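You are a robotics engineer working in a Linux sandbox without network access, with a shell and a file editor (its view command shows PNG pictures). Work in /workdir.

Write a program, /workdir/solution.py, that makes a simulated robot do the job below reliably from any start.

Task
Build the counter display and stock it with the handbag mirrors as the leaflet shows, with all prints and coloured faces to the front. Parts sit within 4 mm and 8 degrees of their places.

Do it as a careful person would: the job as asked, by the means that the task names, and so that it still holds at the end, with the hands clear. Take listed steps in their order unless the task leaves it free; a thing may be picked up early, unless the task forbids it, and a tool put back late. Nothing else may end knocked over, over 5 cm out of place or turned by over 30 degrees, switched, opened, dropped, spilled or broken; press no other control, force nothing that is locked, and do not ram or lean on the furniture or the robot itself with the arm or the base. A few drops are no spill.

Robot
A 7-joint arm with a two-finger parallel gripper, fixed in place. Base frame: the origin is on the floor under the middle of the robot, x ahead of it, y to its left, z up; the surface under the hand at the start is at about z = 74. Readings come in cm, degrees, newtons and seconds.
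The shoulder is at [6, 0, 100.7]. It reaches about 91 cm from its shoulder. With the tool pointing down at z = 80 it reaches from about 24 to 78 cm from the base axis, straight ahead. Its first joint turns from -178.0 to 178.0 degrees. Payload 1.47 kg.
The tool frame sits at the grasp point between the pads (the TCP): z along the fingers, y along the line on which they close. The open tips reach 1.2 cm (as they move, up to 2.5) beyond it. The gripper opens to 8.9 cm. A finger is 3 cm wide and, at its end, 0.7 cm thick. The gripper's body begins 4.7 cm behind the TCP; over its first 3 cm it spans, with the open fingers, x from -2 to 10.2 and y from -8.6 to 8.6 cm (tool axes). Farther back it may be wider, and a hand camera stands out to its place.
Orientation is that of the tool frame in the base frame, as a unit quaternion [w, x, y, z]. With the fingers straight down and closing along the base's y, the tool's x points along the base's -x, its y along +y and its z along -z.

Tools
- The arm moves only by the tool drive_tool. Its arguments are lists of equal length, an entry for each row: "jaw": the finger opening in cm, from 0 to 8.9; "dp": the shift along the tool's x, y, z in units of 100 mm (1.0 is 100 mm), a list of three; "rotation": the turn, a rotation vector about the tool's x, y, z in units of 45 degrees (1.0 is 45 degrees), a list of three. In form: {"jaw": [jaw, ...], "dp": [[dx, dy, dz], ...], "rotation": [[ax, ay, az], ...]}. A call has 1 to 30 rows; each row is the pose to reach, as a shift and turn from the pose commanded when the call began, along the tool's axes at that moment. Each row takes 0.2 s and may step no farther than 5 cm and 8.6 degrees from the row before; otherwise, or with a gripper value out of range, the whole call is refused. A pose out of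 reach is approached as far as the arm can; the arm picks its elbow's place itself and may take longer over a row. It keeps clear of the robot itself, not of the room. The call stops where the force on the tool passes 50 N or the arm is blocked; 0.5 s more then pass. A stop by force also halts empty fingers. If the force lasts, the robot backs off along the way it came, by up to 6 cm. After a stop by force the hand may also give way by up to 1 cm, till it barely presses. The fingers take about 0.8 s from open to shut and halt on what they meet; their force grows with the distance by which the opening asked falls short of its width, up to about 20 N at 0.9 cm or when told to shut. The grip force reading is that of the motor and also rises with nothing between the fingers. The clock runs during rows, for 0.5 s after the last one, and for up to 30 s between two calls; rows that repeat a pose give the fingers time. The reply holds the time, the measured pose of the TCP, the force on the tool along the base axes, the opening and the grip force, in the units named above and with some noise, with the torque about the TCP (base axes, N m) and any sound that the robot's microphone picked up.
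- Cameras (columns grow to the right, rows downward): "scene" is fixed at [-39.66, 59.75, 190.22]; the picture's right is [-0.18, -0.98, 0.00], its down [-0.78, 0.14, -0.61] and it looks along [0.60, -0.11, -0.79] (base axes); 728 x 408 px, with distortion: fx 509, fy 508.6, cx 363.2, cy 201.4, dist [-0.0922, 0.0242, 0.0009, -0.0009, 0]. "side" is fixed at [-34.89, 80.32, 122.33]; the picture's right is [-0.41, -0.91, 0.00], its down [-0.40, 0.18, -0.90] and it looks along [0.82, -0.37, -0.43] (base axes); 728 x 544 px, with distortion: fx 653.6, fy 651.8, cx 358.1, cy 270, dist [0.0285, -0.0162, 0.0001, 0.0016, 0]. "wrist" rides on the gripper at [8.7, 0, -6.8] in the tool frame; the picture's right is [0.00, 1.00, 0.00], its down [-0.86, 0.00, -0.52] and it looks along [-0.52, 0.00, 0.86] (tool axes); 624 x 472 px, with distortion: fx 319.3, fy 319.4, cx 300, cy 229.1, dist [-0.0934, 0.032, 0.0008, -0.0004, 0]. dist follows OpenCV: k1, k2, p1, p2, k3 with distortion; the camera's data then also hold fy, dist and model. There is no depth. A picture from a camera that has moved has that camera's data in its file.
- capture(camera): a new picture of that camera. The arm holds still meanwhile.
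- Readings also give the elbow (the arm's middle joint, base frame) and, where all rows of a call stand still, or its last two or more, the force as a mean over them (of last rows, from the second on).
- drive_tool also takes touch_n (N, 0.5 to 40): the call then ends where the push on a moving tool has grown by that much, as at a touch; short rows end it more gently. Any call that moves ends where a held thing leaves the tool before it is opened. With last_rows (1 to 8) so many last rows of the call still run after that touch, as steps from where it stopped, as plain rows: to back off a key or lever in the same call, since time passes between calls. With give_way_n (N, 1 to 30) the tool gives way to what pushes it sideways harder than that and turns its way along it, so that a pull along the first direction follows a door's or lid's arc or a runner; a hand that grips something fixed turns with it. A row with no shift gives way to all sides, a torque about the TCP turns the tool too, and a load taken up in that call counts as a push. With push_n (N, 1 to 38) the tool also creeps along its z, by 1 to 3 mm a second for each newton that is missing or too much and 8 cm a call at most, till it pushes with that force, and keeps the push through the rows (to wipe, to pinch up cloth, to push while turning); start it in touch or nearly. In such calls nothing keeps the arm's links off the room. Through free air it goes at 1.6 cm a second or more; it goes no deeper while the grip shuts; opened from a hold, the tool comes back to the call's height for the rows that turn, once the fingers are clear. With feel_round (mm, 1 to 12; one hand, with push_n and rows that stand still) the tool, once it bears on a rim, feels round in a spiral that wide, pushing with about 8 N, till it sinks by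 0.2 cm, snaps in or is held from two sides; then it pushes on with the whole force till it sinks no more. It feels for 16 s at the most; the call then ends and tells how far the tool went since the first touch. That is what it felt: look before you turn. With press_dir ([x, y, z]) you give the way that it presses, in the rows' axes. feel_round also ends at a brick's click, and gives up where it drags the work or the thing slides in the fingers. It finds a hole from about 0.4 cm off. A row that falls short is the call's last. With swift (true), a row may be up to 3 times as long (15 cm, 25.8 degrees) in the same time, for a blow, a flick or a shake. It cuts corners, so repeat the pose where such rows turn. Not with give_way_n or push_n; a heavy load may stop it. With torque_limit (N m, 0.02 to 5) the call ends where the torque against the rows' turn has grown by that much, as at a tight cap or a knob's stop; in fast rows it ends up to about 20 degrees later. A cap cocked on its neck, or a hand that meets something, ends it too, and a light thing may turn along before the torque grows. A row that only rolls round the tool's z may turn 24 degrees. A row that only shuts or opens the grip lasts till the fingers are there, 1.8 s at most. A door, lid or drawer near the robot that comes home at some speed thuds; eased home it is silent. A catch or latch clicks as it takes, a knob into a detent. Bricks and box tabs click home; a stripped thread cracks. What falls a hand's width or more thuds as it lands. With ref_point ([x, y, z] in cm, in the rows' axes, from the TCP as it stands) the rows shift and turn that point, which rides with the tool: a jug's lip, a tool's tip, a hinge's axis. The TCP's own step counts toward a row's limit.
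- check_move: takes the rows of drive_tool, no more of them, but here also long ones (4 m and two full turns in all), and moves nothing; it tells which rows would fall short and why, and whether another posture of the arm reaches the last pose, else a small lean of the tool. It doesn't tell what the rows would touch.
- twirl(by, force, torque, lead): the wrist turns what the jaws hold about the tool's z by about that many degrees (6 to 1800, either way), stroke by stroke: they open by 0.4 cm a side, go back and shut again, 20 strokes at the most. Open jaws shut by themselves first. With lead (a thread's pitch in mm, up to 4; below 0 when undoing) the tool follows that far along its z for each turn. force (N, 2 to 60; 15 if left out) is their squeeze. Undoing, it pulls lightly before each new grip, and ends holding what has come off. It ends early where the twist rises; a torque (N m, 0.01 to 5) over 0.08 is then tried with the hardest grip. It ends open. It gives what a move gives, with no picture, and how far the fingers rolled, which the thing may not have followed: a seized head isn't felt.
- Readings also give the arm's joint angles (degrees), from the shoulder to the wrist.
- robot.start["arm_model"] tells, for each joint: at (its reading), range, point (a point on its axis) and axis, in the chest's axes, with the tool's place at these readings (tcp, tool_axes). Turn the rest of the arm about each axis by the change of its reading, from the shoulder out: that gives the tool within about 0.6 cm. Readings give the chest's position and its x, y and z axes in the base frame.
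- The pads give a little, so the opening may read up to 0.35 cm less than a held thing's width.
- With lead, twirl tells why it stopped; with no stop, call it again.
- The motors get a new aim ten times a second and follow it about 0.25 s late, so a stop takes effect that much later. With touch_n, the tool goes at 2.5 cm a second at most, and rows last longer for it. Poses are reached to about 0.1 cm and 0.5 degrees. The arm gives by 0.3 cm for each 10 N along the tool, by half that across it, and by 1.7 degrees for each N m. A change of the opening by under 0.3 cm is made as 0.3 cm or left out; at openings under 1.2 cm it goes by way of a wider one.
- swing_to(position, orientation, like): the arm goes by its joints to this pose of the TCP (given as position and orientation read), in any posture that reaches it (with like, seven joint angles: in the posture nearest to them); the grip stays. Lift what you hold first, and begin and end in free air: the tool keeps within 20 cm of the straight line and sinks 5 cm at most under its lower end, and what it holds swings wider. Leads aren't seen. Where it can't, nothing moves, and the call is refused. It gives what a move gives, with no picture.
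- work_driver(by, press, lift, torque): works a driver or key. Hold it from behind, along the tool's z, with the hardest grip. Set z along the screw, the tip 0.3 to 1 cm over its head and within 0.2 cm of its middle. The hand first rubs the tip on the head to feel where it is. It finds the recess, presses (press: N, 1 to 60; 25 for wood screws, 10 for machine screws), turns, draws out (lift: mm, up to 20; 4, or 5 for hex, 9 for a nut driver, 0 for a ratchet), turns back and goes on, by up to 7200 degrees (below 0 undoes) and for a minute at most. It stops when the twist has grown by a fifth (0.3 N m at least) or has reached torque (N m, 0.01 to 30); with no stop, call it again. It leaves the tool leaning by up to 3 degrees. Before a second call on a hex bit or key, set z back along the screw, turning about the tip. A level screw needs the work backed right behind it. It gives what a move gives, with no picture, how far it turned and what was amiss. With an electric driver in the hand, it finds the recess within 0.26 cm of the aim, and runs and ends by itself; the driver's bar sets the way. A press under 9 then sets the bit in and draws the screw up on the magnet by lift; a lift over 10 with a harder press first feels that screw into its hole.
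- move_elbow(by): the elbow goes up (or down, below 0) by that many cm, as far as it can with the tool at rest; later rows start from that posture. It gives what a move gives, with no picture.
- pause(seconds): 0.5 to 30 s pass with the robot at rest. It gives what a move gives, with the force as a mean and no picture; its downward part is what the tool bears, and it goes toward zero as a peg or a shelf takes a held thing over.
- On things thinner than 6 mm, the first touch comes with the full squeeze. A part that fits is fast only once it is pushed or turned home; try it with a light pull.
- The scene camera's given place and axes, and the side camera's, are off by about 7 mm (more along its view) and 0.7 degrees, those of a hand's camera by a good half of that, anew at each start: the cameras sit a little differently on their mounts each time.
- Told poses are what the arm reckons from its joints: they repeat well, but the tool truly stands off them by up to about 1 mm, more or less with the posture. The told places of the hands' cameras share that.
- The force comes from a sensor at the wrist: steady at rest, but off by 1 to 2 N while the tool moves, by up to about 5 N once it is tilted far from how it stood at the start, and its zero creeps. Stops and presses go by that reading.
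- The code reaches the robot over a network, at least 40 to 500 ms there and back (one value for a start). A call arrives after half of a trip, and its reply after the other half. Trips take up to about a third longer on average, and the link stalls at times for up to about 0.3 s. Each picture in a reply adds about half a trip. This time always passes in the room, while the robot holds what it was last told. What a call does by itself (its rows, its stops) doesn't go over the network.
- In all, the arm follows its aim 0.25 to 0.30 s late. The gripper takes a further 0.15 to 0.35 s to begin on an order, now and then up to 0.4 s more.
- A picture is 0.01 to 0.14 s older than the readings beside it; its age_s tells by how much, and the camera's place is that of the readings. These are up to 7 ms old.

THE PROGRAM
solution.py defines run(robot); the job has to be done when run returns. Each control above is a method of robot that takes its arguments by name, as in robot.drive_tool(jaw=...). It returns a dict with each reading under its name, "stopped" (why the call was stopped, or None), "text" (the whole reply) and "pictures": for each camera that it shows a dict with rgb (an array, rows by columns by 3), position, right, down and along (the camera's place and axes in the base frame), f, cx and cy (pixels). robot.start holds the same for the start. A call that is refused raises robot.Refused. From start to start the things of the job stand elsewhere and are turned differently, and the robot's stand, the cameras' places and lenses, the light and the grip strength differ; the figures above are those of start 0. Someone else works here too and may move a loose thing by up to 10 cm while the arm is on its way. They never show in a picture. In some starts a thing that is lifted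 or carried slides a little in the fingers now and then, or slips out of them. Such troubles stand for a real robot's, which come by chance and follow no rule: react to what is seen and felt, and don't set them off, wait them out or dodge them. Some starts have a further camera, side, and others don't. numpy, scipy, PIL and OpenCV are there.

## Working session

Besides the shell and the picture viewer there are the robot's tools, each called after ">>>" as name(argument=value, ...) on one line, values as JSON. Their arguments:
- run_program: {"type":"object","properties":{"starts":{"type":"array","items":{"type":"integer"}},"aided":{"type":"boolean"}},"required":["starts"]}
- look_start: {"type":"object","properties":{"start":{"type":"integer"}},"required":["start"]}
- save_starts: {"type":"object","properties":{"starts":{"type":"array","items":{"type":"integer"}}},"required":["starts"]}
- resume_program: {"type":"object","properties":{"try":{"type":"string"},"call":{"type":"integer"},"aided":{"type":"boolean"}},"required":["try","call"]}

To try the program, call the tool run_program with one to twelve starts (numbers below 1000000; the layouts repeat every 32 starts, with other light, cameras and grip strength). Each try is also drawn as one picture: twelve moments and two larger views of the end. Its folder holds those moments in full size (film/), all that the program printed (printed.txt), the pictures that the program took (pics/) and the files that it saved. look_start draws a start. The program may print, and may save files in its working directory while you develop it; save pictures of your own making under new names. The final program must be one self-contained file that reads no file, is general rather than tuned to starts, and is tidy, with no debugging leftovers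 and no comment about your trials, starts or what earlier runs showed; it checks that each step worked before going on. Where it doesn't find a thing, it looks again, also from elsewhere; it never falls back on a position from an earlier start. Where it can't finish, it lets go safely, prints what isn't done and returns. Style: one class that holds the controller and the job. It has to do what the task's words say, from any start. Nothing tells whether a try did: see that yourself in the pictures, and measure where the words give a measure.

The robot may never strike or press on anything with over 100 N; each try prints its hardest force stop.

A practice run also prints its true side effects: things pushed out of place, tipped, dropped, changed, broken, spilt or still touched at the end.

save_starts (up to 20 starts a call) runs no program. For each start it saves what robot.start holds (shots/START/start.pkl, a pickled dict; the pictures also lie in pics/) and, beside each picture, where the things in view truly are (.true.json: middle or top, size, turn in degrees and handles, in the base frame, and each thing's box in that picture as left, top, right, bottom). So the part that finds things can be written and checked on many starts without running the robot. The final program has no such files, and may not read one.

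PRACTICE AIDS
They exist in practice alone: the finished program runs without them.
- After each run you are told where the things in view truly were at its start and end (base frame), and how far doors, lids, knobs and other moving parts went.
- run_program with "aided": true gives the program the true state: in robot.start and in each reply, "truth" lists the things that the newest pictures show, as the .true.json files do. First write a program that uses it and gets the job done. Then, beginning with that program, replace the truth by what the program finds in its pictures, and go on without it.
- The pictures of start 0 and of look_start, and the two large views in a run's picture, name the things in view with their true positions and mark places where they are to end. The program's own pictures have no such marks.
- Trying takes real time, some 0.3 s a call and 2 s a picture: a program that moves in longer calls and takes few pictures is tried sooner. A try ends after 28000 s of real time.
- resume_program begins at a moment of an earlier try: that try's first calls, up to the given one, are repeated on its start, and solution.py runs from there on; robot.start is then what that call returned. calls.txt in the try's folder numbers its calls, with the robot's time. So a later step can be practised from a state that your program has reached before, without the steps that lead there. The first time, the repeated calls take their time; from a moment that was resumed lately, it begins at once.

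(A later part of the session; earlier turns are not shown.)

```bash
cd /workdir; python3 dev/st.py 25 | cut -c1-210 | head -120; grep -h "REFUSED\|swing OFF" runs/025_*/log.txt | cut -c1-200 | head
```

```text
## 025_start200
   rigsid >seat c2 w0.8g1 DROP:lift F(v25 0.84 0.1 6:6) >seat c0 w0.8g0
   topste >seat c1 w3.6g0 DROP:lift F(v53 0.91 0.1 0:0) >seat c1 w3.6g0
   lefpos >seat c0 w1.4g0 DROP:swing F(v70 1.01 0.1 0:0) >seat c0 w1.4g0
   rigpos >seat c0 w1.4g0 DROP:swing F(v87 0.92 0.1 90:90) >seat c4 w1.4g0
   pritic >seat c2 w0.4g0 DROP:rise F(v104 0.93 0.1 6:5) >seat c2 w0.4g0
   heasig >seat c0 w0.5g0 DROP:rise F(v121 0.84 0.1 0:0) >seat c0 w0.5g0
   yeltop >seat c1 w3.4g0 DROP:lift F(v143 0.68 0.0 0:3) >seat c1 w3.4g0
   blutop >seat c1 w3.4g0 DROP:rise F(v160 0.67 7.5 0:68) >seat c1 w3.4g0
   pinmid >seat c1 w3.4g0 DROP:rise F(v189 0.75 0.1 90:90) >spot 4 c26 w3.4g2 >slot 1 c16 w3.4g4 [3 tries] >seat c1 w3.4g0
   yelmid >seat c0 w3.4g0 <yellow is not in its place.> F(v217 0.63 15.2 0:3) >seat c1 w3.4g0
   blubot >seat c1 w3.4g0 DROP:lift F(v240 0.74 0.1 0:2) >seat c1 w3.4g0
   pinbot >seat c0 w3.4g0 DROP:lift F(v256 0.71 0.0 0:2) >seat c1 w3.4g0
## 025_start202
   topste >seat c1 w3.6g0 DROP:lift F(v43 0.92 0.2 0:0) >seat c1 w3.6g0
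   lefpos >seat c0 w1.4g0 DROP:rise F(v60 1.03 0.1 0:0) >seat c0 w1.4g0
   rigpos >seat c0 w1.4g0 DROP:rise F(v77 1.03 0.1 0:0) >seat c0 w1.4g0
   pritic >seat c2 w0.4g0 DROP:rise F(v94 0.94 0.2 0:1) >seat c2 w0.4g0
   pintop >seat c1 w3.4g0 DROP:lift F(v116 0.56 0.1 0:5) F(v124 0.56 0.1 0:4) >seat c1 w3.4g0
   yeltop >seat c1 w3.4g0 DROP:rise F(v141 0.65 0.1 0:3) >seat c1 w3.4g0
   blumid >seat c1 w3.4g0 DROP:lift F(v163 0.65 0.2 64:67) >slot 8 c21 w5.7g4 <blue is not where it was.> F(v173 0.62 0.2 64:67) >slot 8 c23 w5.7g4 >seat c1 w3.4g0 DROP:rise F(v190 0.65 8.5 0:1) >seat c1 w3.4g0
   yelmid >seat c1 w3.4g0 DROP:rise F(v213 0.79 0.2 90:91) >slot 5 c16 w3.4g4 <yellow was missed by fingers.> F(v223 0.77 0.2 90:90) >slot 5 c17 w3.4g4 <yellow was missed by fingers.> F(v233 0.80 0.2 90:90) >sl
   yelmid >seat c6 w3.4g0 <a pose is out of reach.> >seat c6 w3.4g0 <a pose is out of reach.> >seat c7 w3.4g2 <a pose is out of reach.> >seat c7 w3.4g0 <arm did not arrive (None).> >seat c8 w3.4g4 <a pose is ou
   yelbot >slot 2 c14 w3.4g2 <a pose is out of reach.> >slot 2 c15 w3.4g4 <a pose is out of reach.> >slot 5 c16 w3.4g4 <a pose is out of reach.> >slot 5 c16 w3.4g4 <a pose is out of reach.> >seat c1 w3.4g0
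   pinbot >seat c1 w3.4g0 DROP:swing F(v285 0.89 11.6 0:90) >spot 0 c27 w5.7g3 >slot 8 c15 w3.4g4 >seat c1 w3.4g0
   yelmid >slot 5 c16 w3.4g4 <a pose is out of reach.> >slot 7 c16 w3.4g2 <a pose is out of reach.> >slot 5 c18 w3.4g4 <a pose is out of reach.> >slot 6 c18 w3.4g4 <a pose is out of reach.> >slot 5 c18 w3.4g4 <
## 025_start204
   lefsid >seat c0 w0.8g0 DROP:rise F(v20 0.80 0.3 6:6) >seat c0 w0.8g0
   botste >seat c1 w3.6g0 DROP:swing F(v44 0.87 0.2 0:0) >seat c1 w3.6g0
   rigpos >seat c0 w1.4g0 DROP:lift F(v78 1.06 0.7 0:3) >seat c0 w1.4g0
   pritic >seat c3 w0.4g0 DROP:lift F(v92 0.82 0.2 0:2) >seat c3 w0.4g0
   heasig >seat c0 w0.5g0 DROP:rise F(v109 0.75 0.2 90:90) >seat c11 w5.5g4
   yeltop >seat c1 w3.4g0 DROP:lift F(v131 0.60 0.3 0:2) >seat c1 w3.4g0
   yelbot >seat c0 w3.4g0 DROP:rise F(v172 0.67 19.9 0:89) >slot 0 c13 w3.4g2 [4 tries] <yellow slipped out of fingers.> F(v189 0.61 31.7 0:3) >seat c1 w3.4g0
   blubot >seat c1 w3.4g0 DROP:swing F(v206 0.66 4.9 0:82) >spot 2 c26 w6.0g5 <blue was missed by fingers.> F(v216 0.60 5.0 0:87) F(v224 0.60 4.9 0:82) F(v234 0.61 4.9 0:81) >spot 2 c28 w6.0g5 <blue was missed 
   pinbot >seat c1 w3.4g0 DROP:rise F(v279 0.65 23.2 0:90) >slot 7 c16 w3.4g4 [7 tries] >seat c1 w3.4g0
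## 025_start206
   lefsid >seat c0 w0.8g0 DROP:lift F(v19 0.86 0.1 7:7) >seat c0 w0.8g0
   rigsid >seat c0 w0.8g0 DROP:lift F(v35 0.87 0.1 6:6) >seat c0 w0.8g0
   lefpos >seat c0 w1.4g0 DROP:lift F(v69 1.07 0.1 0:0) >seat c0 w1.4g0
   rigpos >seat c0 w1.4g0 DROP:rise F(v86 1.07 0.1 0:0) >seat c0 w1.4g0
   pritic >seat c2 w0.4g0 DROP:swing F(v103 0.93 0.1 0:0) >seat c2 w0.4g0 <ticket slipped out of fingers.> F(v114 0.94 0.1 90:90) >slot 0 c19 w8.0g4 >seat c2 w0.4g0
   heasig >seat c0 w0.5g0 DROP:lift F(v136 0.85 0.1 0:0) >seat c0 w0.5g0
   pintop >seat c1 w3.4g0 DROP:swing F(v153 0.71 0.2 75:75) >seat c7 w3.4g4
   yeltop >seat c1 w3.4g0 DROP:rise F(v170 0.78 0.1 90:91) >slot 8 c14 w3.4g2 [3 tries] >seat c1 w3.4g0
   blutop >seat c1 w3.4g0 DROP:lift F(v194 0.70 7.4 0:1) >seat c1 w3.4g0
   blumid >seat c1 w3.4g0 DROP:rise F(v212 0.68 0.2 90:90) >slot 6 c16 w3.4g4 [9 tries] >seat c1 w3.4g0
   yelmid >seat c1 w3.4g0 DROP:swing F(v248 0.72 10.9 0:0) >seat c8 w3.4g4 [15 tries]
   yelbot >seat c0 w3.4g0 DROP:rise F(v279 0.79 0.2 90:92) >slot 8 c14 w3.4g2 [15 tries] <yellow does not go in.> >slot 5 c12 w3.4g2 >seat c1 w3.4g0
   pinbot >seat c0 w3.4g0 <pink slipped out of fingers.> F(v324 0.78 12.9 0:4) >seat c1 w3.4g0
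## 025_start207
   rigsid >seat c0 w0.8g0 DROP:lift F(v25 0.79 0.1 6:6) >seat c0 w0.8g0
   botste >seat c1 w3.6g0 DROP:lift F(v41 0.85 0.1 0:0) >seat c1 w3.6g0
   rigpos >seat c0 w1.4g0 DROP:rise F(v76 1.00 0.1 0:0) >seat c0 w1.4g0
   pritic >seat c2 w0.4g0 DROP:lift F(v92 0.95 0.0 0:0) >seat c2 w0.4g0
   pintop >seat c1 w3.4g0 DROP:lift F(v114 0.58 0.1 0:2) >seat c1 w3.4g0
   blumid >seat c1 w3.4g0 DROP:swing F(v143 0.66 0.1 40:40) >seat c8 w3.4g4
   pinmid >seat c1 w3.4g0 DROP:lift F(v159 0.56 0.1 0:2) >seat c1 w3.4g0
   blubot >seat c1 w3.4g0 <blue is not in its place.> F(v186 0.56 14.5 0:7) F(v194 0.57 14.4 0:6) F(v204 0.54 14.6 0:6) >seat c1 w3.4g0 [3 tries]
   pinbot >seat c1 w3.4g0 DROP:lift F(v222 0.64 15.4 0:91) >seat c8 w3.4g4
## 025_start208
   rigsid >seat c0 w0.8g0 DROP:lift F(v25 0.89 0.1 7:7) >seat c0 w0.8g0
   topste >seat c2 w3.6g0 DROP:lift F(v53 0.93 0.2 0:0) >seat c1 w3.6g0
   lefpos >seat c0 w1.4g0 DROP:swing F(v70 1.02 0.1 0:0) >seat c0 w1.4g0
   rigpos >seat c0 w1.4g0 DROP:swing F(v87 1.05 0.0 0:0) >seat c0 w1.4g0
   pritic >seat c2 w0.4g0 DROP:rise F(v104 0.96 0.1 0:2) >seat c2 w0.4g0
   heasig >seat c0 w0.5g0 DROP:rise F(v121 0.88 0.1 0:0) >seat c0 w0.5g0
   yeltop >seat c1 w3.4g0 DROP:lift F(v143 0.63 0.8 15:16) >seat c1 w3.4g0 [6 tries]
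   blutop >seat c1 w3.4g0 DROP:rise F(v165 0.65 0.2 90:90) >slot 2 c16 w3.4g4 >seat c1 w3.4g0
   pinmid >seat c1 w3.4g0 DROP:rise F(v194 0.70 0.2 0:4) >seat c1 w3.4g0
   yelmid >seat c1 w3.4g0 DROP:rise F(v211 0.79 0.1 90:91) >slot 1 c13 w3.4g2 >seat c1 w3.4g0
   blubot >seat c1 w3.4g0 DROP:rise F(v240 0.69 16.5 0:90) >slot 2 c16 w3.4g4 [5 tries] <blue slipped out of fingers.> F(v258 0.43 25.9 0:82) F(v266 0.57 27.1 0:8) F(v276 0.63 26.9 0:18) >seat c1 w3.4g0
   pinbot >seat c1 w3.4g0 DROP:lift F(v292 0.70 14.3 0:90) >slot 3 c16 w3.4g4 [3 tries] >seat c1 w3.4g0
   swing OFF 2 dt 18.1 [84.0, -35.0, 10.0, 137.0, 10.0, 37.0, -7.0] [52.0, 7.0, 0.0, 117.0, 1.0, 55.0, -66.0] [54.0, 7.0, -2.0, 117.0, 2.0, 56.0, -66.0]
   swing OFF 21 dt 1.6 [1.0, -2.0, 0.0, 128.0, 0.0, 55.0, 45.0] [43.0, 1.0, 0.0, 123.0, 0.0, 55.0, 22.0] [22.0, 1.0, 21.0, 124.0, -1.0, 55.0, 22.0]
   swing OFF 2 dt 18.4 [15.0, 6.0, -5.0, 112.0, -0.0, 64.0, 157.0] [16.0, 26.0, 0.0, 87.0, 2.0, 65.0, -47.0] [14.0, 26.0, 2.0, 87.0, 2.0, 65.0, -47.0]
   swing OFF 8 dt 4.9 [70.0, 22.0, 2.0, 69.0, -1.0, 88.0, 97.0] [62.0, -6.0, -0.0, 105.0, -0.0, 81.0, -109.0] [54.0, -6.0, 7.0, 105.0, 1.0, 81.0, -110.0]
   swing OFF 0 dt 16.7 [70.0, 25.0, -0.0, 85.0, -0.0, 71.0, 158.0] [67.0, 38.0, 0.0, 68.0, 2.0, 72.0, -48.0] [67.0, 38.0, 1.0, 68.0, 2.0, 72.0, -48.0]
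   swing OFF 2 dt 17.5 [15.0, 17.0, -4.0, 96.0, 1.0, 68.0, 157.0] [15.0, 35.0, 1.0, 81.0, 2.0, 61.0, -50.0] [13.0, 35.0, 3.0, 82.0, 1.0, 61.0, -50.0]
   swing OFF 1 dt 15.6 [24.0, 30.0, -1.0, 77.0, 0.0, 74.0, 158.0] [19.0, 31.0, 2.0, 81.0, 14.0, 62.0, 42.0] [18.0, 31.0, 3.0, 81.0, 13.0, 62.0, 43.0]
   swing OFF 6 dt 3.6 [68.0, -4.0, 7.0, 103.0, 0.0, 81.0, -149.0] [63.0, -5.0, 4.0, 104.0, 0.0, 81.0, -12.0] [56.0, -6.0, 10.0, 104.0, 1.0, 81.0, -12.0]
   swing OFF 6 dt 3.5 [56.0, -6.0, 10.0, 104.0, 1.0, 81.0, -12.0] [57.0, -7.0, -0.0, 106.0, 0.0, 81.0, 125.0] [50.0, -7.0, 6.0, 106.0, 1.0, 81.0, 125.0]
   swing OFF 9 dt 2.0 [87.0, -0.0, 3.0, 130.0, -0.0, 50.0, -134.0] [97.0, -3.0, 0.0, 122.0, 3.0, 60.0, -75.0] [88.0, -3.0, 9.0, 122.0, 4.0, 60.0, -75.0]
```

View /workdir/runs/025_start202/film.png

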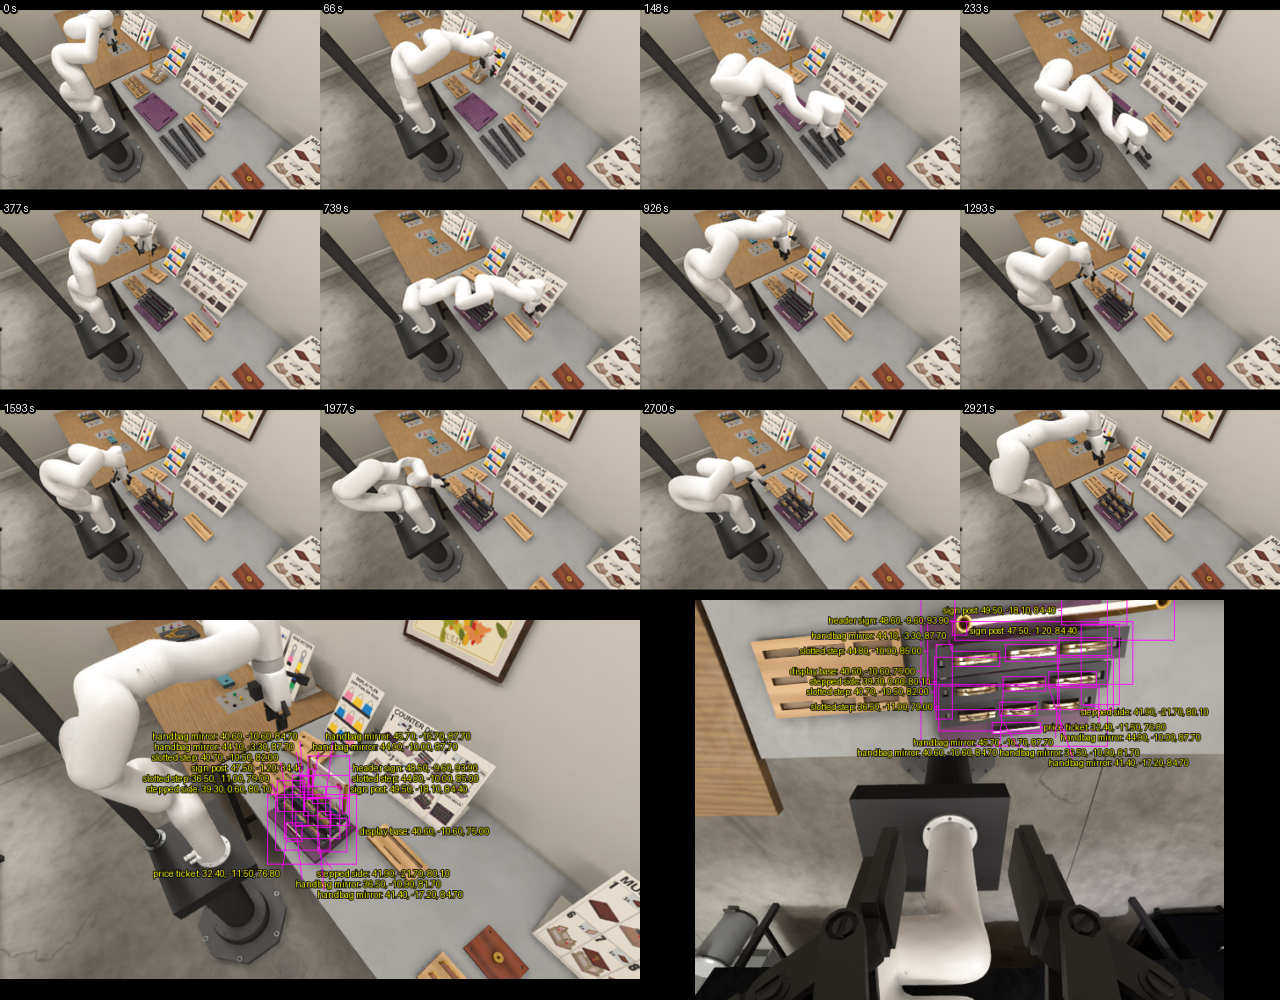

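```bash
cd /workdir; grep -n "plan \|mirror of\|found?\|seated\|DROP\|nudge" runs/025_start202/log.txt | sed -n '/yellow mirror of the middle/,$p' | cut -c1-230 | head -130
```

```text
605:== yellow mirror of the middle row t 1514.8
606: plan yellow -> yellow mirror of the middle row cost 0.63 pinch [0.0, 0.25, 4.7] w 3.4 gcost 0 look [-0. -1. -0.] z [ 0.  0. -1.] worldz [-0. -0. -1.] -> [-0.01  0.   -1.  ] open 4.8 0.4s
613:     TRUTH v208 handbag mirror off(tool axes) [ 0.01 -0.01  0.13] dz -0.13 tilt 0 vs 0 yaw -0 gap 3.41
616:  DROP yellow rise
617:Yellow mirror of the middle row: the yellow was dropped.
618:  search yellow r 12 v[209, 210, 211, 212] share 0.85 n 569 [37.14, 19.13, 76.29, 71.91, -68.06, -68.09] 35.1s TRUE handbag mirror off [-0.04 -0.03 -0.13] tilt 90 vs 91
620:  search yellow r 3 v[213, 214, 215, 216] share 0.78 n 585 [37.16, 19.12, 76.32, 71.08, -67.81, -67.64] 14.5s TRUE handbag mirror off [-0.06 -0.   -0.19] tilt 90 vs 91
621:  found? yellow v[213, 214, 215, 216] share 0.79 n 585 [37.16, 19.13, 76.32, 70.95, -67.89, -67.29] TRUE handbag mirror off [-0.06 -0.   -0.19] tilt 90 vs 91
622: plan yellow -> slot 5 cost 16.27 pinch [0.0, 0.25, 4.6] w 3.4 gcost 3.5 look [-0.   -0.34  0.94] z [-0.   -0.94 -0.34] worldz [ 0.35  0.02 -0.94] -> [-0.94 -0.04 -0.34] open 4.6 9.1s
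627:Yellow mirror of the middle row: the yellow was missed by the fingers.
628:  search yellow r 12 v[219, 220, 221, 222] share 0.84 n 540 [37.28, 19.19, 76.24, 71.55, -67.0, -69.11] 18.2s TRUE handbag mirror off [-0.08  0.01 -0.14] tilt 90 vs 90
630:  search yellow r 3 v[223, 224, 225, 226] share 0.77 n 585 [37.31, 19.16, 76.27, 70.62, -67.46, -68.35] 14.3s TRUE handbag mirror off [-0.11  0.05 -0.17] tilt 90 vs 90
631:  found? yellow v[223, 224, 225, 226] share 0.77 n 585 [37.31, 19.15, 76.27, 70.16, -67.73, -68.1] TRUE handbag mirror off [-0.11  0.05 -0.18] tilt 90 vs 90
632: plan yellow -> slot 5 cost 17.36 pinch [0.0, 0.25, 4.1] w 3.4 gcost 3.5 look [-0.   -0.34  0.94] z [-0.   -0.94 -0.34] worldz [ 0.34  0.01 -0.94] -> [-0.94 -0.04 -0.34] open 4.6 7.0s
637:Yellow mirror of the middle row: the yellow was missed by the fingers.
638:  search yellow r 12 v[229, 230, 231, 232] share 0.86 n 514 [37.37, 19.18, 76.08, 68.58, -64.73, -70.93] 29.6s TRUE handbag mirror off [ 0.02  0.   -0.16] tilt 90 vs 86
640:  search yellow r 3 v[233, 234, 235, 236] share 0.76 n 586 [37.4, 19.13, 76.24, 69.01, -66.25, -69.63] 13.0s TRUE handbag mirror off [ 0.    0.05 -0.25] tilt 90 vs 88
641:  found? yellow v[233, 234, 235, 236] share 0.80 n 585 [37.42, 19.13, 76.31, 70.18, -67.91, -68.28] TRUE handbag mirror off [-0.02  0.05 -0.21] tilt 90 vs 90
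642: plan yellow -> slot 5 cost 18.21 pinch [0.0, 0.25, 4.6] w 3.4 gcost 3.5 look [-0.   -0.34  0.94] z [-0.   -0.94 -0.34] worldz [ 0.34  0.01 -0.94] -> [-0.94 -0.04 -0.34] open 4.6 5.9s
647:Yellow mirror of the middle row: the yellow was missed by the fingers.
648:  search yellow r 12 v[239, 240, 241, 242] share 0.78 n 571 [37.25, 19.21, 76.23, 71.49, -66.33, -66.56] 24.2s TRUE handbag mirror off [-0.06 -0.   -0.12] tilt 90 vs 90
650:  search yellow r 3 v[243, 244, 245, 246] share 0.79 n 586 [37.26, 19.22, 76.32, 71.83, -65.28, -65.72] 14.2s TRUE handbag mirror off [-0.07  0.05 -0.22] tilt 90 vs 90
651:  found? yellow v[243, 244, 245, 246] share 0.79 n 586 [37.26, 19.23, 76.31, 71.6, -64.69, -65.81] TRUE handbag mirror off [-0.07  0.05 -0.24] tilt 90 vs 89
652: plan yellow -> yellow mirror of the middle row cost 0.96 pinch [0.0, 0.25, 4.7] w 3.4 gcost 0.3 look [-0. -1. -0.] z [ 0.  0. -1.] worldz [-0.01  0.   -1.  ] -> [-0.01  0.   -1.  ] open 4.8 1.9s
659:     TRUTH v249 handbag mirror off(tool axes) [2.89 7.41 4.43] dz -4.39 tilt 90 vs 0 yaw 4 gap 3.31
662:  DROP yellow rise
663:Yellow mirror of the middle row: the yellow was dropped.
664:  search yellow r 12 v[250, 251, 252, 253] share 0.52 n 516 [37.76, 11.7, 75.55, 25.55, -25.07, -79.81] 20.2s TRUE handbag mirror off [-1.93  7.43 -1.97] tilt 90 vs 33
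666:  search yellow r 3 v[254, 255, 256, 257] share 0.55 n 422 [37.66, 11.73, 75.34, 25.23, -24.4, -82.0] 12.6s TRUE handbag mirror off [-1.87  7.38 -1.79] tilt 90 vs 32
667:  found? yellow v[254, 255, 256, 257] share 0.64 n 424 [37.82, 11.73, 75.3, 26.53, -25.97, -85.1] TRUE handbag mirror off [-1.96  7.32 -1.69] tilt 90 vs 34
668: plan yellow -> yellow mirror of the middle row cost 3.48 pinch [0.0, 0.25, 4.7] w 3.4 gcost 0.3 look [-0.   -0.98 -0.17] z [ 0.    0.17 -0.98] worldz [ 0.69  0.02 -0.72] -> [ 0.16  0.02 -0.99] open 4.8 0.7s
675:Yellow mirror of the middle row: the arm cannot swing that way.
676: plan yellow -> yellow mirror of the middle row cost 4.15 pinch [0.0, 0.25, 4.7] w 3.4 gcost 2 look [-0. -1. -0.] z [ 0.  0. -1.] worldz [ 0.55  0.02 -0.83] -> [-0.01  0.   -1.  ] open 4.8 0.5s
677:Yellow mirror of the middle row: a pose is out of reach.
678: plan yellow -> yellow mirror of the middle row cost 4.18 pinch [0.0, 0.25, 4.7] w 3.4 gcost 0 look [-0. -1. -0.] z [ 0.  0. -1.] worldz [ 0.55  0.02 -0.83] -> [-0.01  0.   -1.  ] open 4.8 0.5s
679:Yellow mirror of the middle row: a pose is out of reach.
680: plan yellow -> yellow mirror of the middle row cost 4.47 pinch [0.0, 0.25, 4.7] w 3.4 gcost 0.3 look [-0. -1. -0.] z [ 0.  0. -1.] worldz [ 0.55  0.02 -0.83] -> [-0.01  0.   -1.  ] open 4.8 1.4s
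681:Yellow mirror of the middle row: a pose is out of reach.
682: plan yellow -> yellow mirror of the middle row cost 5.13 pinch [0.0, 0.25, 4.7] w 3.4 gcost 2 look [-0.   -0.98 -0.17] z [ 0.    0.17 -0.98] worldz [ 0.69  0.02 -0.72] -> [ 0.16  0.02 -0.99] open 4.8 1.5s
683:Yellow mirror of the middle row: a pose is out of reach.
684: plan yellow -> yellow mirror of the middle row cost 5.48 pinch [0.0, 0.25, 4.7] w 3.4 gcost 0.3 look [-0.   -0.98 -0.17] z [ 0.    0.17 -0.98] worldz [ 0.69  0.02 -0.72] -> [ 0.16  0.02 -0.99] open 4.8 2.0s
685:Yellow mirror of the middle row: the arm did not arrive (None).
686: plan yellow -> yellow mirror of the middle row cost 5.66 pinch [0.0, 0.25, 4.6] w 3.4 gcost 3.5 look [-0. -1. -0.] z [ 0.  0. -1.] worldz [ 0.55  0.02 -0.83] -> [-0.01  0.   -1.  ] open 4.6 4.2s
687:Yellow mirror of the middle row: a pose is out of reach.
688: plan yellow -> yellow mirror of the middle row cost 5.67 pinch [0.0, 0.25, 4.1] w 3.4 gcost 3.5 look [-0. -1. -0.] z [ 0.  0. -1.] worldz [ 0.55  0.02 -0.83] -> [-0.01  0.   -1.  ] open 4.6 4.0s
689:Yellow mirror of the middle row: a pose is out of reach.
690: plan yellow -> yellow mirror of the middle row cost 6.15 pinch [0.0, 0.25, 4.7] w 3.4 gcost 2 look [-0. -1. -0.] z [ 0.  0. -1.] worldz [ 0.55  0.02 -0.83] -> [-0.01  0.   -1.  ] open 4.8 5.2s
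691:Yellow mirror of the middle row: a pose is out of reach.
693:== yellow mirror of the middle row t 1973.4
694: plan yellow -> yellow mirror of the middle row cost 6.18 pinch [0.0, 0.25, 4.7] w 3.4 gcost 0 look [-0. -1. -0.] z [ 0.  0. -1.] worldz [ 0.55  0.02 -0.83] -> [-0.01  0.   -1.  ] open 4.8 4.5s
695:Yellow mirror of the middle row: a pose is out of reach.
696: plan yellow -> yellow mirror of the middle row cost 6.47 pinch [0.0, 0.25, 4.7] w 3.4 gcost 0.3 look [-0. -1. -0.] z [ 0.  0. -1.] worldz [ 0.55  0.02 -0.83] -> [-0.01  0.   -1.  ] open 4.8 3.4s
697:Yellow mirror of the middle row: a pose is out of reach.
698: plan yellow -> yellow mirror of the middle row cost 7.13 pinch [0.0, 0.25, 4.7] w 3.4 gcost 2 look [-0.   -0.98 -0.17] z [ 0.    0.17 -0.98] worldz [ 0.69  0.02 -0.72] -> [ 0.16  0.02 -0.99] open 4.8 4.6s
699:Yellow mirror of the middle row: a pose is out of reach.
700: plan yellow -> yellow mirror of the middle row cost 7.48 pinch [0.0, 0.25, 4.7] w 3.4 gcost 0.3 look [-0.   -0.98 -0.17] z [ 0.    0.17 -0.98] worldz [ 0.69  0.02 -0.72] -> [ 0.16  0.02 -0.99] open 4.8 6.3s
701:Yellow mirror of the middle row: the arm did not arrive (None).
702: plan yellow -> yellow mirror of the middle row cost 7.66 pinch [0.0, 0.25, 4.6] w 3.4 gcost 3.5 look [-0. -1. -0.] z [ 0.  0. -1.] worldz [ 0.55  0.02 -0.83] -> [-0.01  0.   -1.  ] open 4.6 6.4s
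703:Yellow mirror of the middle row: a pose is out of reach.
704: plan yellow -> yellow mirror of the middle row cost 7.67 pinch [0.0, 0.25, 4.1] w 3.4 gcost 3.5 look [-0. -1. -0.] z [ 0.  0. -1.] worldz [ 0.55  0.02 -0.83] -> [-0.01  0.   -1.  ] open 4.6 4.0s
705:Yellow mirror of the middle row: a pose is out of reach.
706: plan yellow -> yellow mirror of the middle row cost 8.15 pinch [0.0, 0.25, 4.7] w 3.4 gcost 2 look [-0. -1. -0.] z [ 0.  0. -1.] worldz [ 0.55  0.02 -0.83] -> [-0.01  0.   -1.  ] open 4.8 2.6s
707:Yellow mirror of the middle row: a pose is out of reach.
708: plan yellow -> yellow mirror of the middle row cost 8.18 pinch [0.0, 0.25, 4.7] w 3.4 gcost 0 look [-0. -1. -0.] z [ 0.  0. -1.] worldz [ 0.55  0.02 -0.83] -> [-0.01  0.   -1.  ] open 4.8 2.7s
709:Yellow mirror of the middle row: a pose is out of reach.
710: plan yellow -> yellow mirror of the middle row cost 8.47 pinch [0.0, 0.25, 4.7] w 3.4 gcost 0.3 look [-0. -1. -0.] z [ 0.  0. -1.] worldz [ 0.55  0.02 -0.83] -> [-0.01  0.   -1.  ] open 4.8 3.0s
711:Yellow mirror of the middle row: a pose is out of reach.
712: plan yellow -> yellow mirror of the middle row cost 9.13 pinch [0.0, 0.25, 4.7] w 3.4 gcost 2 look [-0.   -0.98 -0.17] z [ 0.    0.17 -0.98] worldz [ 0.69  0.02 -0.72] -> [ 0.16  0.02 -0.99] open 4.8 4.9s
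713:Yellow mirror of the middle row: a pose is out of reach.
714: plan yellow -> yellow mirror of the middle row cost 9.48 pinch [0.0, 0.25, 4.7] w 3.4 gcost 0.3 look [-0.   -0.98 -0.17] z [ 0.    0.17 -0.98] worldz [ 0.69  0.02 -0.72] -> [ 0.16  0.02 -0.99] open 4.8 4.9s
715:Yellow mirror of the middle row: the arm did not arrive (None).
716: plan yellow -> yellow mirror of the middle row cost 9.66 pinch [0.0, 0.25, 4.6] w 3.4 gcost 3.5 look [-0. -1. -0.] z [ 0.  0. -1.] worldz [ 0.55  0.02 -0.83] -> [-0.01  0.   -1.  ] open 4.6 3.2s
717:Yellow mirror of the middle row: a pose is out of reach.
718: plan yellow -> yellow mirror of the middle row cost 9.67 pinch [0.0, 0.25, 4.1] w 3.4 gcost 3.5 look [-0. -1. -0.] z [ 0.  0. -1.] worldz [ 0.55  0.02 -0.83] -> [-0.01  0.   -1.  ] open 4.6 2.9s
719:Yellow mirror of the middle row: a pose is out of reach.
720: plan yellow -> slot 6 cost 9.32 pinch [0.0, 0.25, 4.7] w 3.4 gcost 0.3 look [-0.   -0.94  0.34] z [-0.   -0.34 -0.94] worldz [ 0.24  0.   -0.97] -> [ 0.34  0.01 -0.94] open 4.8 6.7s
725:     TRUTH v260 handbag mirror off(tool axes) [3.1  7.47 3.7 ] dz -4.36 tilt 90 vs 34 yaw 3 gap 3.35
731:     TRUTH v261 handbag mirror off(tool axes) [-9.6  -0.5   3.92] dz -6.09 tilt 0 vs 0 yaw -0 gap 3.35
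737:     TRUTH v262 handbag mirror off(tool axes) [-8.54 -0.25 -0.38] dz -1.69 tilt 0 vs 0 yaw -0 gap 3.35
746:     TRUTH v263 handbag mirror off(tool axes) [-8.61 -0.25 -0.55] dz -1.67 tilt 0 vs 0 yaw -0 gap 3.35
755:     TRUTH v264 handbag mirror off(tool axes) [-8.59 -0.2  -0.37] dz -1.69 tilt 0 vs 0 yaw -0 gap 3.35
763:     seated [0.05, 0.03, 0.08, 0.04, -0.19, -0.25]
767:== yellow mirror of the bottom row t 2077.5
768: plan yellow -> slot 2 cost 14.16 pinch [0.0, 0.25, 4.7] w 3.4 gcost 2 look [-0.   -0.64  0.77] z [-0.   -0.77 -0.64] worldz [ 0.63  0.07 -0.77] -> [-0.77 -0.03 -0.64] open 4.8 2.0s
769:Yellow mirror of the bottom row: a pose is out of reach.
770: plan yellow -> slot 2 cost 15.43 pinch [0.0, 0.25, 4.6] w 3.4 gcost 3.5 look [-0.    0.71 -0.71] z [ 0.   -0.71 -0.71] worldz [ 0.7   0.07 -0.71] -> [-0.71 -0.03 -0.71] open 4.6 2.2s
771:Yellow mirror of the bottom row: a pose is out of reach.
772: plan yellow -> slot 5 cost 15.57 pinch [0.0, 0.25, 4.1] w 3.4 gcost 3.5 look [-0.    0.57 -0.82] z [ 0.   -0.82 -0.57] worldz [ 0.56  0.06 -0.82] -> [-0.82 -0.04 -0.57] open 4.6 3.6s
773:Yellow mirror of the bottom row: a pose is out of reach.
774: plan yellow -> slot 5 cost 15.67 pinch [0.0, 0.25, 4.6] w 3.4 gcost 3.5 look [-0.   -0.71  0.71] z [-0.   -0.71 -0.71] worldz [ 0.7   0.07 -0.71] -> [-0.71 -0.03 -0.71] open 4.6 2.1s
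775:Yellow mirror of the bottom row: a pose is out of reach.
776: plan yellow -> yellow mirror of the bottom row cost 0.88 pinch [0.0, 0.25, 4.7] w 3.4 gcost 0 look [-0.   -0.98  0.17] z [-0.   -0.17 -0.98] worldz [ 0.17  0.   -0.99] -> [-0.19 -0.02 -0.98] open 4.8 0.7s
783:     TRUTH v268 handbag mirror off(tool axes) [-8.74 -0.32  1.32] dz -2.80 tilt 0 vs 0 yaw -1 gap 3.48
786:     TRUTH v269 handbag mirror off(tool axes) [-8.32 -0.09 -1.25] dz -0.42 tilt 0 vs 1 yaw -1 gap 3.48
800:     seated [0.01, 0.04, -0.14, -0.12, -0.19, 0.2]
804:== blue mirror of the bottom row t 2123.8
805: plan blue -> blue mirror of the bottom row cost 0.79 pinch [0.0, 0.25, 4.7] w 3.4 gcost 0 look [-0.   -0.98  0.17] z [-0.   -0.17 -0.98] worldz [ 0.17  0.01 -0.98] -> [-0.19 -0.02 -0.98] open 4.8 0.3s
812:     TRUTH v274 handbag mirror off(tool axes) [ 0.06 -0.05  0.01] dz 0.00 tilt 1 vs 0 yaw -0 gap 3.41
816:     TRUTH v275 handbag mirror off(tool axes) [0.05 0.01 0.05] dz -0.04 tilt 1 vs 1 yaw 0 gap 3.41
822:     TRUTH v276 handbag mirror off(tool axes) [ 0.01 -0.03  0.02] dz -0.02 tilt 1 vs 1 yaw 0 gap 3.41
830:     seated [0.03, 0.02, -0.11, -0.04, -0.0, 0.08]
834:== pink mirror of the bottom row t 2164.4
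835: plan pink -> pink mirror of the bottom row cost 0.73 pinch [0.0, 0.25, 4.7] w 3.4 gcost 0 look [-0. -1. -0.] z [ 0.  0. -1.] worldz [-0. -0. -1.] -> [-0.01 -0.   -1.  ] open 4.8 0.1s
845:  DROP pink swing
847:Pink mirror of the bottom row: the pink was dropped.
850:  found? pink v[285, 286, 287, 288] share 0.89 n 502 [56.23, 1.71, 74.66, 83.45, -39.86, -39.85] TRUE sign post off [-6.3  -1.02  9.74] tilt 0 vs 90
851: plan pink -> spot 0 cost 26.97 pinch [0.0, 0.0, 1.5] w 5.7 gcost 3.0 look [ 0.   -0.34 -0.94] z [ 0.   -0.94  0.34] worldz [-0.27 -0.21 -0.94] -> [-0.17  0.3  -0.94] open 7.0 3.9s
876:     seated [-0.03, 0.13, -0.06, 0.14, -0.14, -0.03]
878: plan pink -> slot 8 cost 15.47 pinch [0.0, 0.25, 4.6] w 3.4 gcost 3.5 look [-0.    0.71 -0.71] z [ 0.   -0.71 -0.71] worldz [ 0.37 -0.6  -0.71] -> [-0.71 -0.03 -0.71] open 4.6 1.7s
894:     TRUTH v298 handbag mirror off(tool axes) [3.42 7.57 7.22] dz -7.65 tilt 90 vs 0 yaw 4 gap 3.24
900:     TRUTH v299 handbag mirror off(tool axes) [0.47 7.44 4.16] dz -3.36 tilt 90 vs 0 yaw 4 gap 3.24
909:     seated [0.05, 0.07, -0.06, -0.01, -0.07, 0.17]
912: plan pink -> pink mirror of the bottom row cost 0.69 pinch [0.0, 0.25, 4.7] w 3.4 gcost 0 look [-0.   -0.98  0.17] z [-0.   -0.17 -0.98] worldz [-0.17 -0.   -0.98] -> [-0.19 -0.02 -0.98] open 4.8 0.1s
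920:     TRUTH v303 handbag mirror off(tool axes) [ 1.85 -7.49  4.8 ] dz -4.38 tilt 90 vs 1 yaw 4 gap 3.41
923:     TRUTH v304 handbag mirror off(tool axes) [-4.79  6.43  2.57] dz -3.37 tilt 0 vs 1 yaw 0 gap 3.41
929:     TRUTH v305 handbag mirror off(tool axes) [-0.45  6.66  2.02] dz -2.03 tilt 0 vs 1 yaw -1 gap 3.41
938:     seated [-0.02, -0.0, -0.04, -0.22, -0.06, -0.12]
955:== yellow mirror of the middle row t 2434.5
956: plan yellow -> slot 5 cost 16.09 pinch [0.0, 0.25, 4.7] w 3.4 gcost 4 look [-0.    0.64 -0.77] z [ 0.   -0.77 -0.64] worldz [ 0.63  0.07 -0.77] -> [-0.77 -0.03 -0.64] open 4.8 2.7s
957:Yellow mirror of the middle row: a pose is out of reach.
958: plan yellow -> slot 7 cost 16.18 pinch [0.0, 0.25, 4.7] w 3.4 gcost 2 look [-0.   -0.64  0.77] z [-0.   -0.77 -0.64] worldz [ 0.63  0.07 -0.77] -> [-0.77 -0.03 -0.64] open 4.8 2.7s
959:Yellow mirror of the middle row: a pose is out of reach.
960: plan yellow -> slot 5 cost 17.61 pinch [0.0, 0.25, 4.6] w 3.4 gcost 3.5 look [-0.    0.71 -0.71] z [ 0.   -0.71 -0.71] worldz [ 0.7   0.07 -0.71] -> [-0.71 -0.03 -0.7 ] open 4.6 3.2s
961:Yellow mirror of the middle row: a pose is out of reach.
962: plan yellow -> slot 6 cost 17.72 pinch [0.0, 0.25, 4.6] w 3.4 gcost 3.5 look [-0.   -0.71  0.71] z [-0.   -0.71 -0.71] worldz [ 0.7   0.07 -0.71] -> [-0.71 -0.03 -0.7 ] open 4.6 3.7s
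963:Yellow mirror of the middle row: a pose is out of reach.
964: plan yellow -> slot 5 cost 17.80 pinch [0.0, 0.25, 4.1] w 3.4 gcost 3.5 look [-0.    0.57 -0.82] z [ 0.   -0.82 -0.57] worldz [ 0.56  0.06 -0.82] -> [-0.82 -0.03 -0.57] open 4.6 3.6s
965:Yellow mirror of the middle row: a pose is out of reach.
966: plan yellow -> slot 8 cost 17.92 pinch [0.0, 0.25, 4.1] w 3.4 gcost 3.5 look [-0.   -0.34  0.94] z [-0.   -0.94 -0.34] worldz [ 0.33  0.04 -0.94] -> [-0.94 -0.04 -0.34] open 4.6 3.4s
971:Yellow mirror of the middle row: the yellow was missed by the fingers.
```

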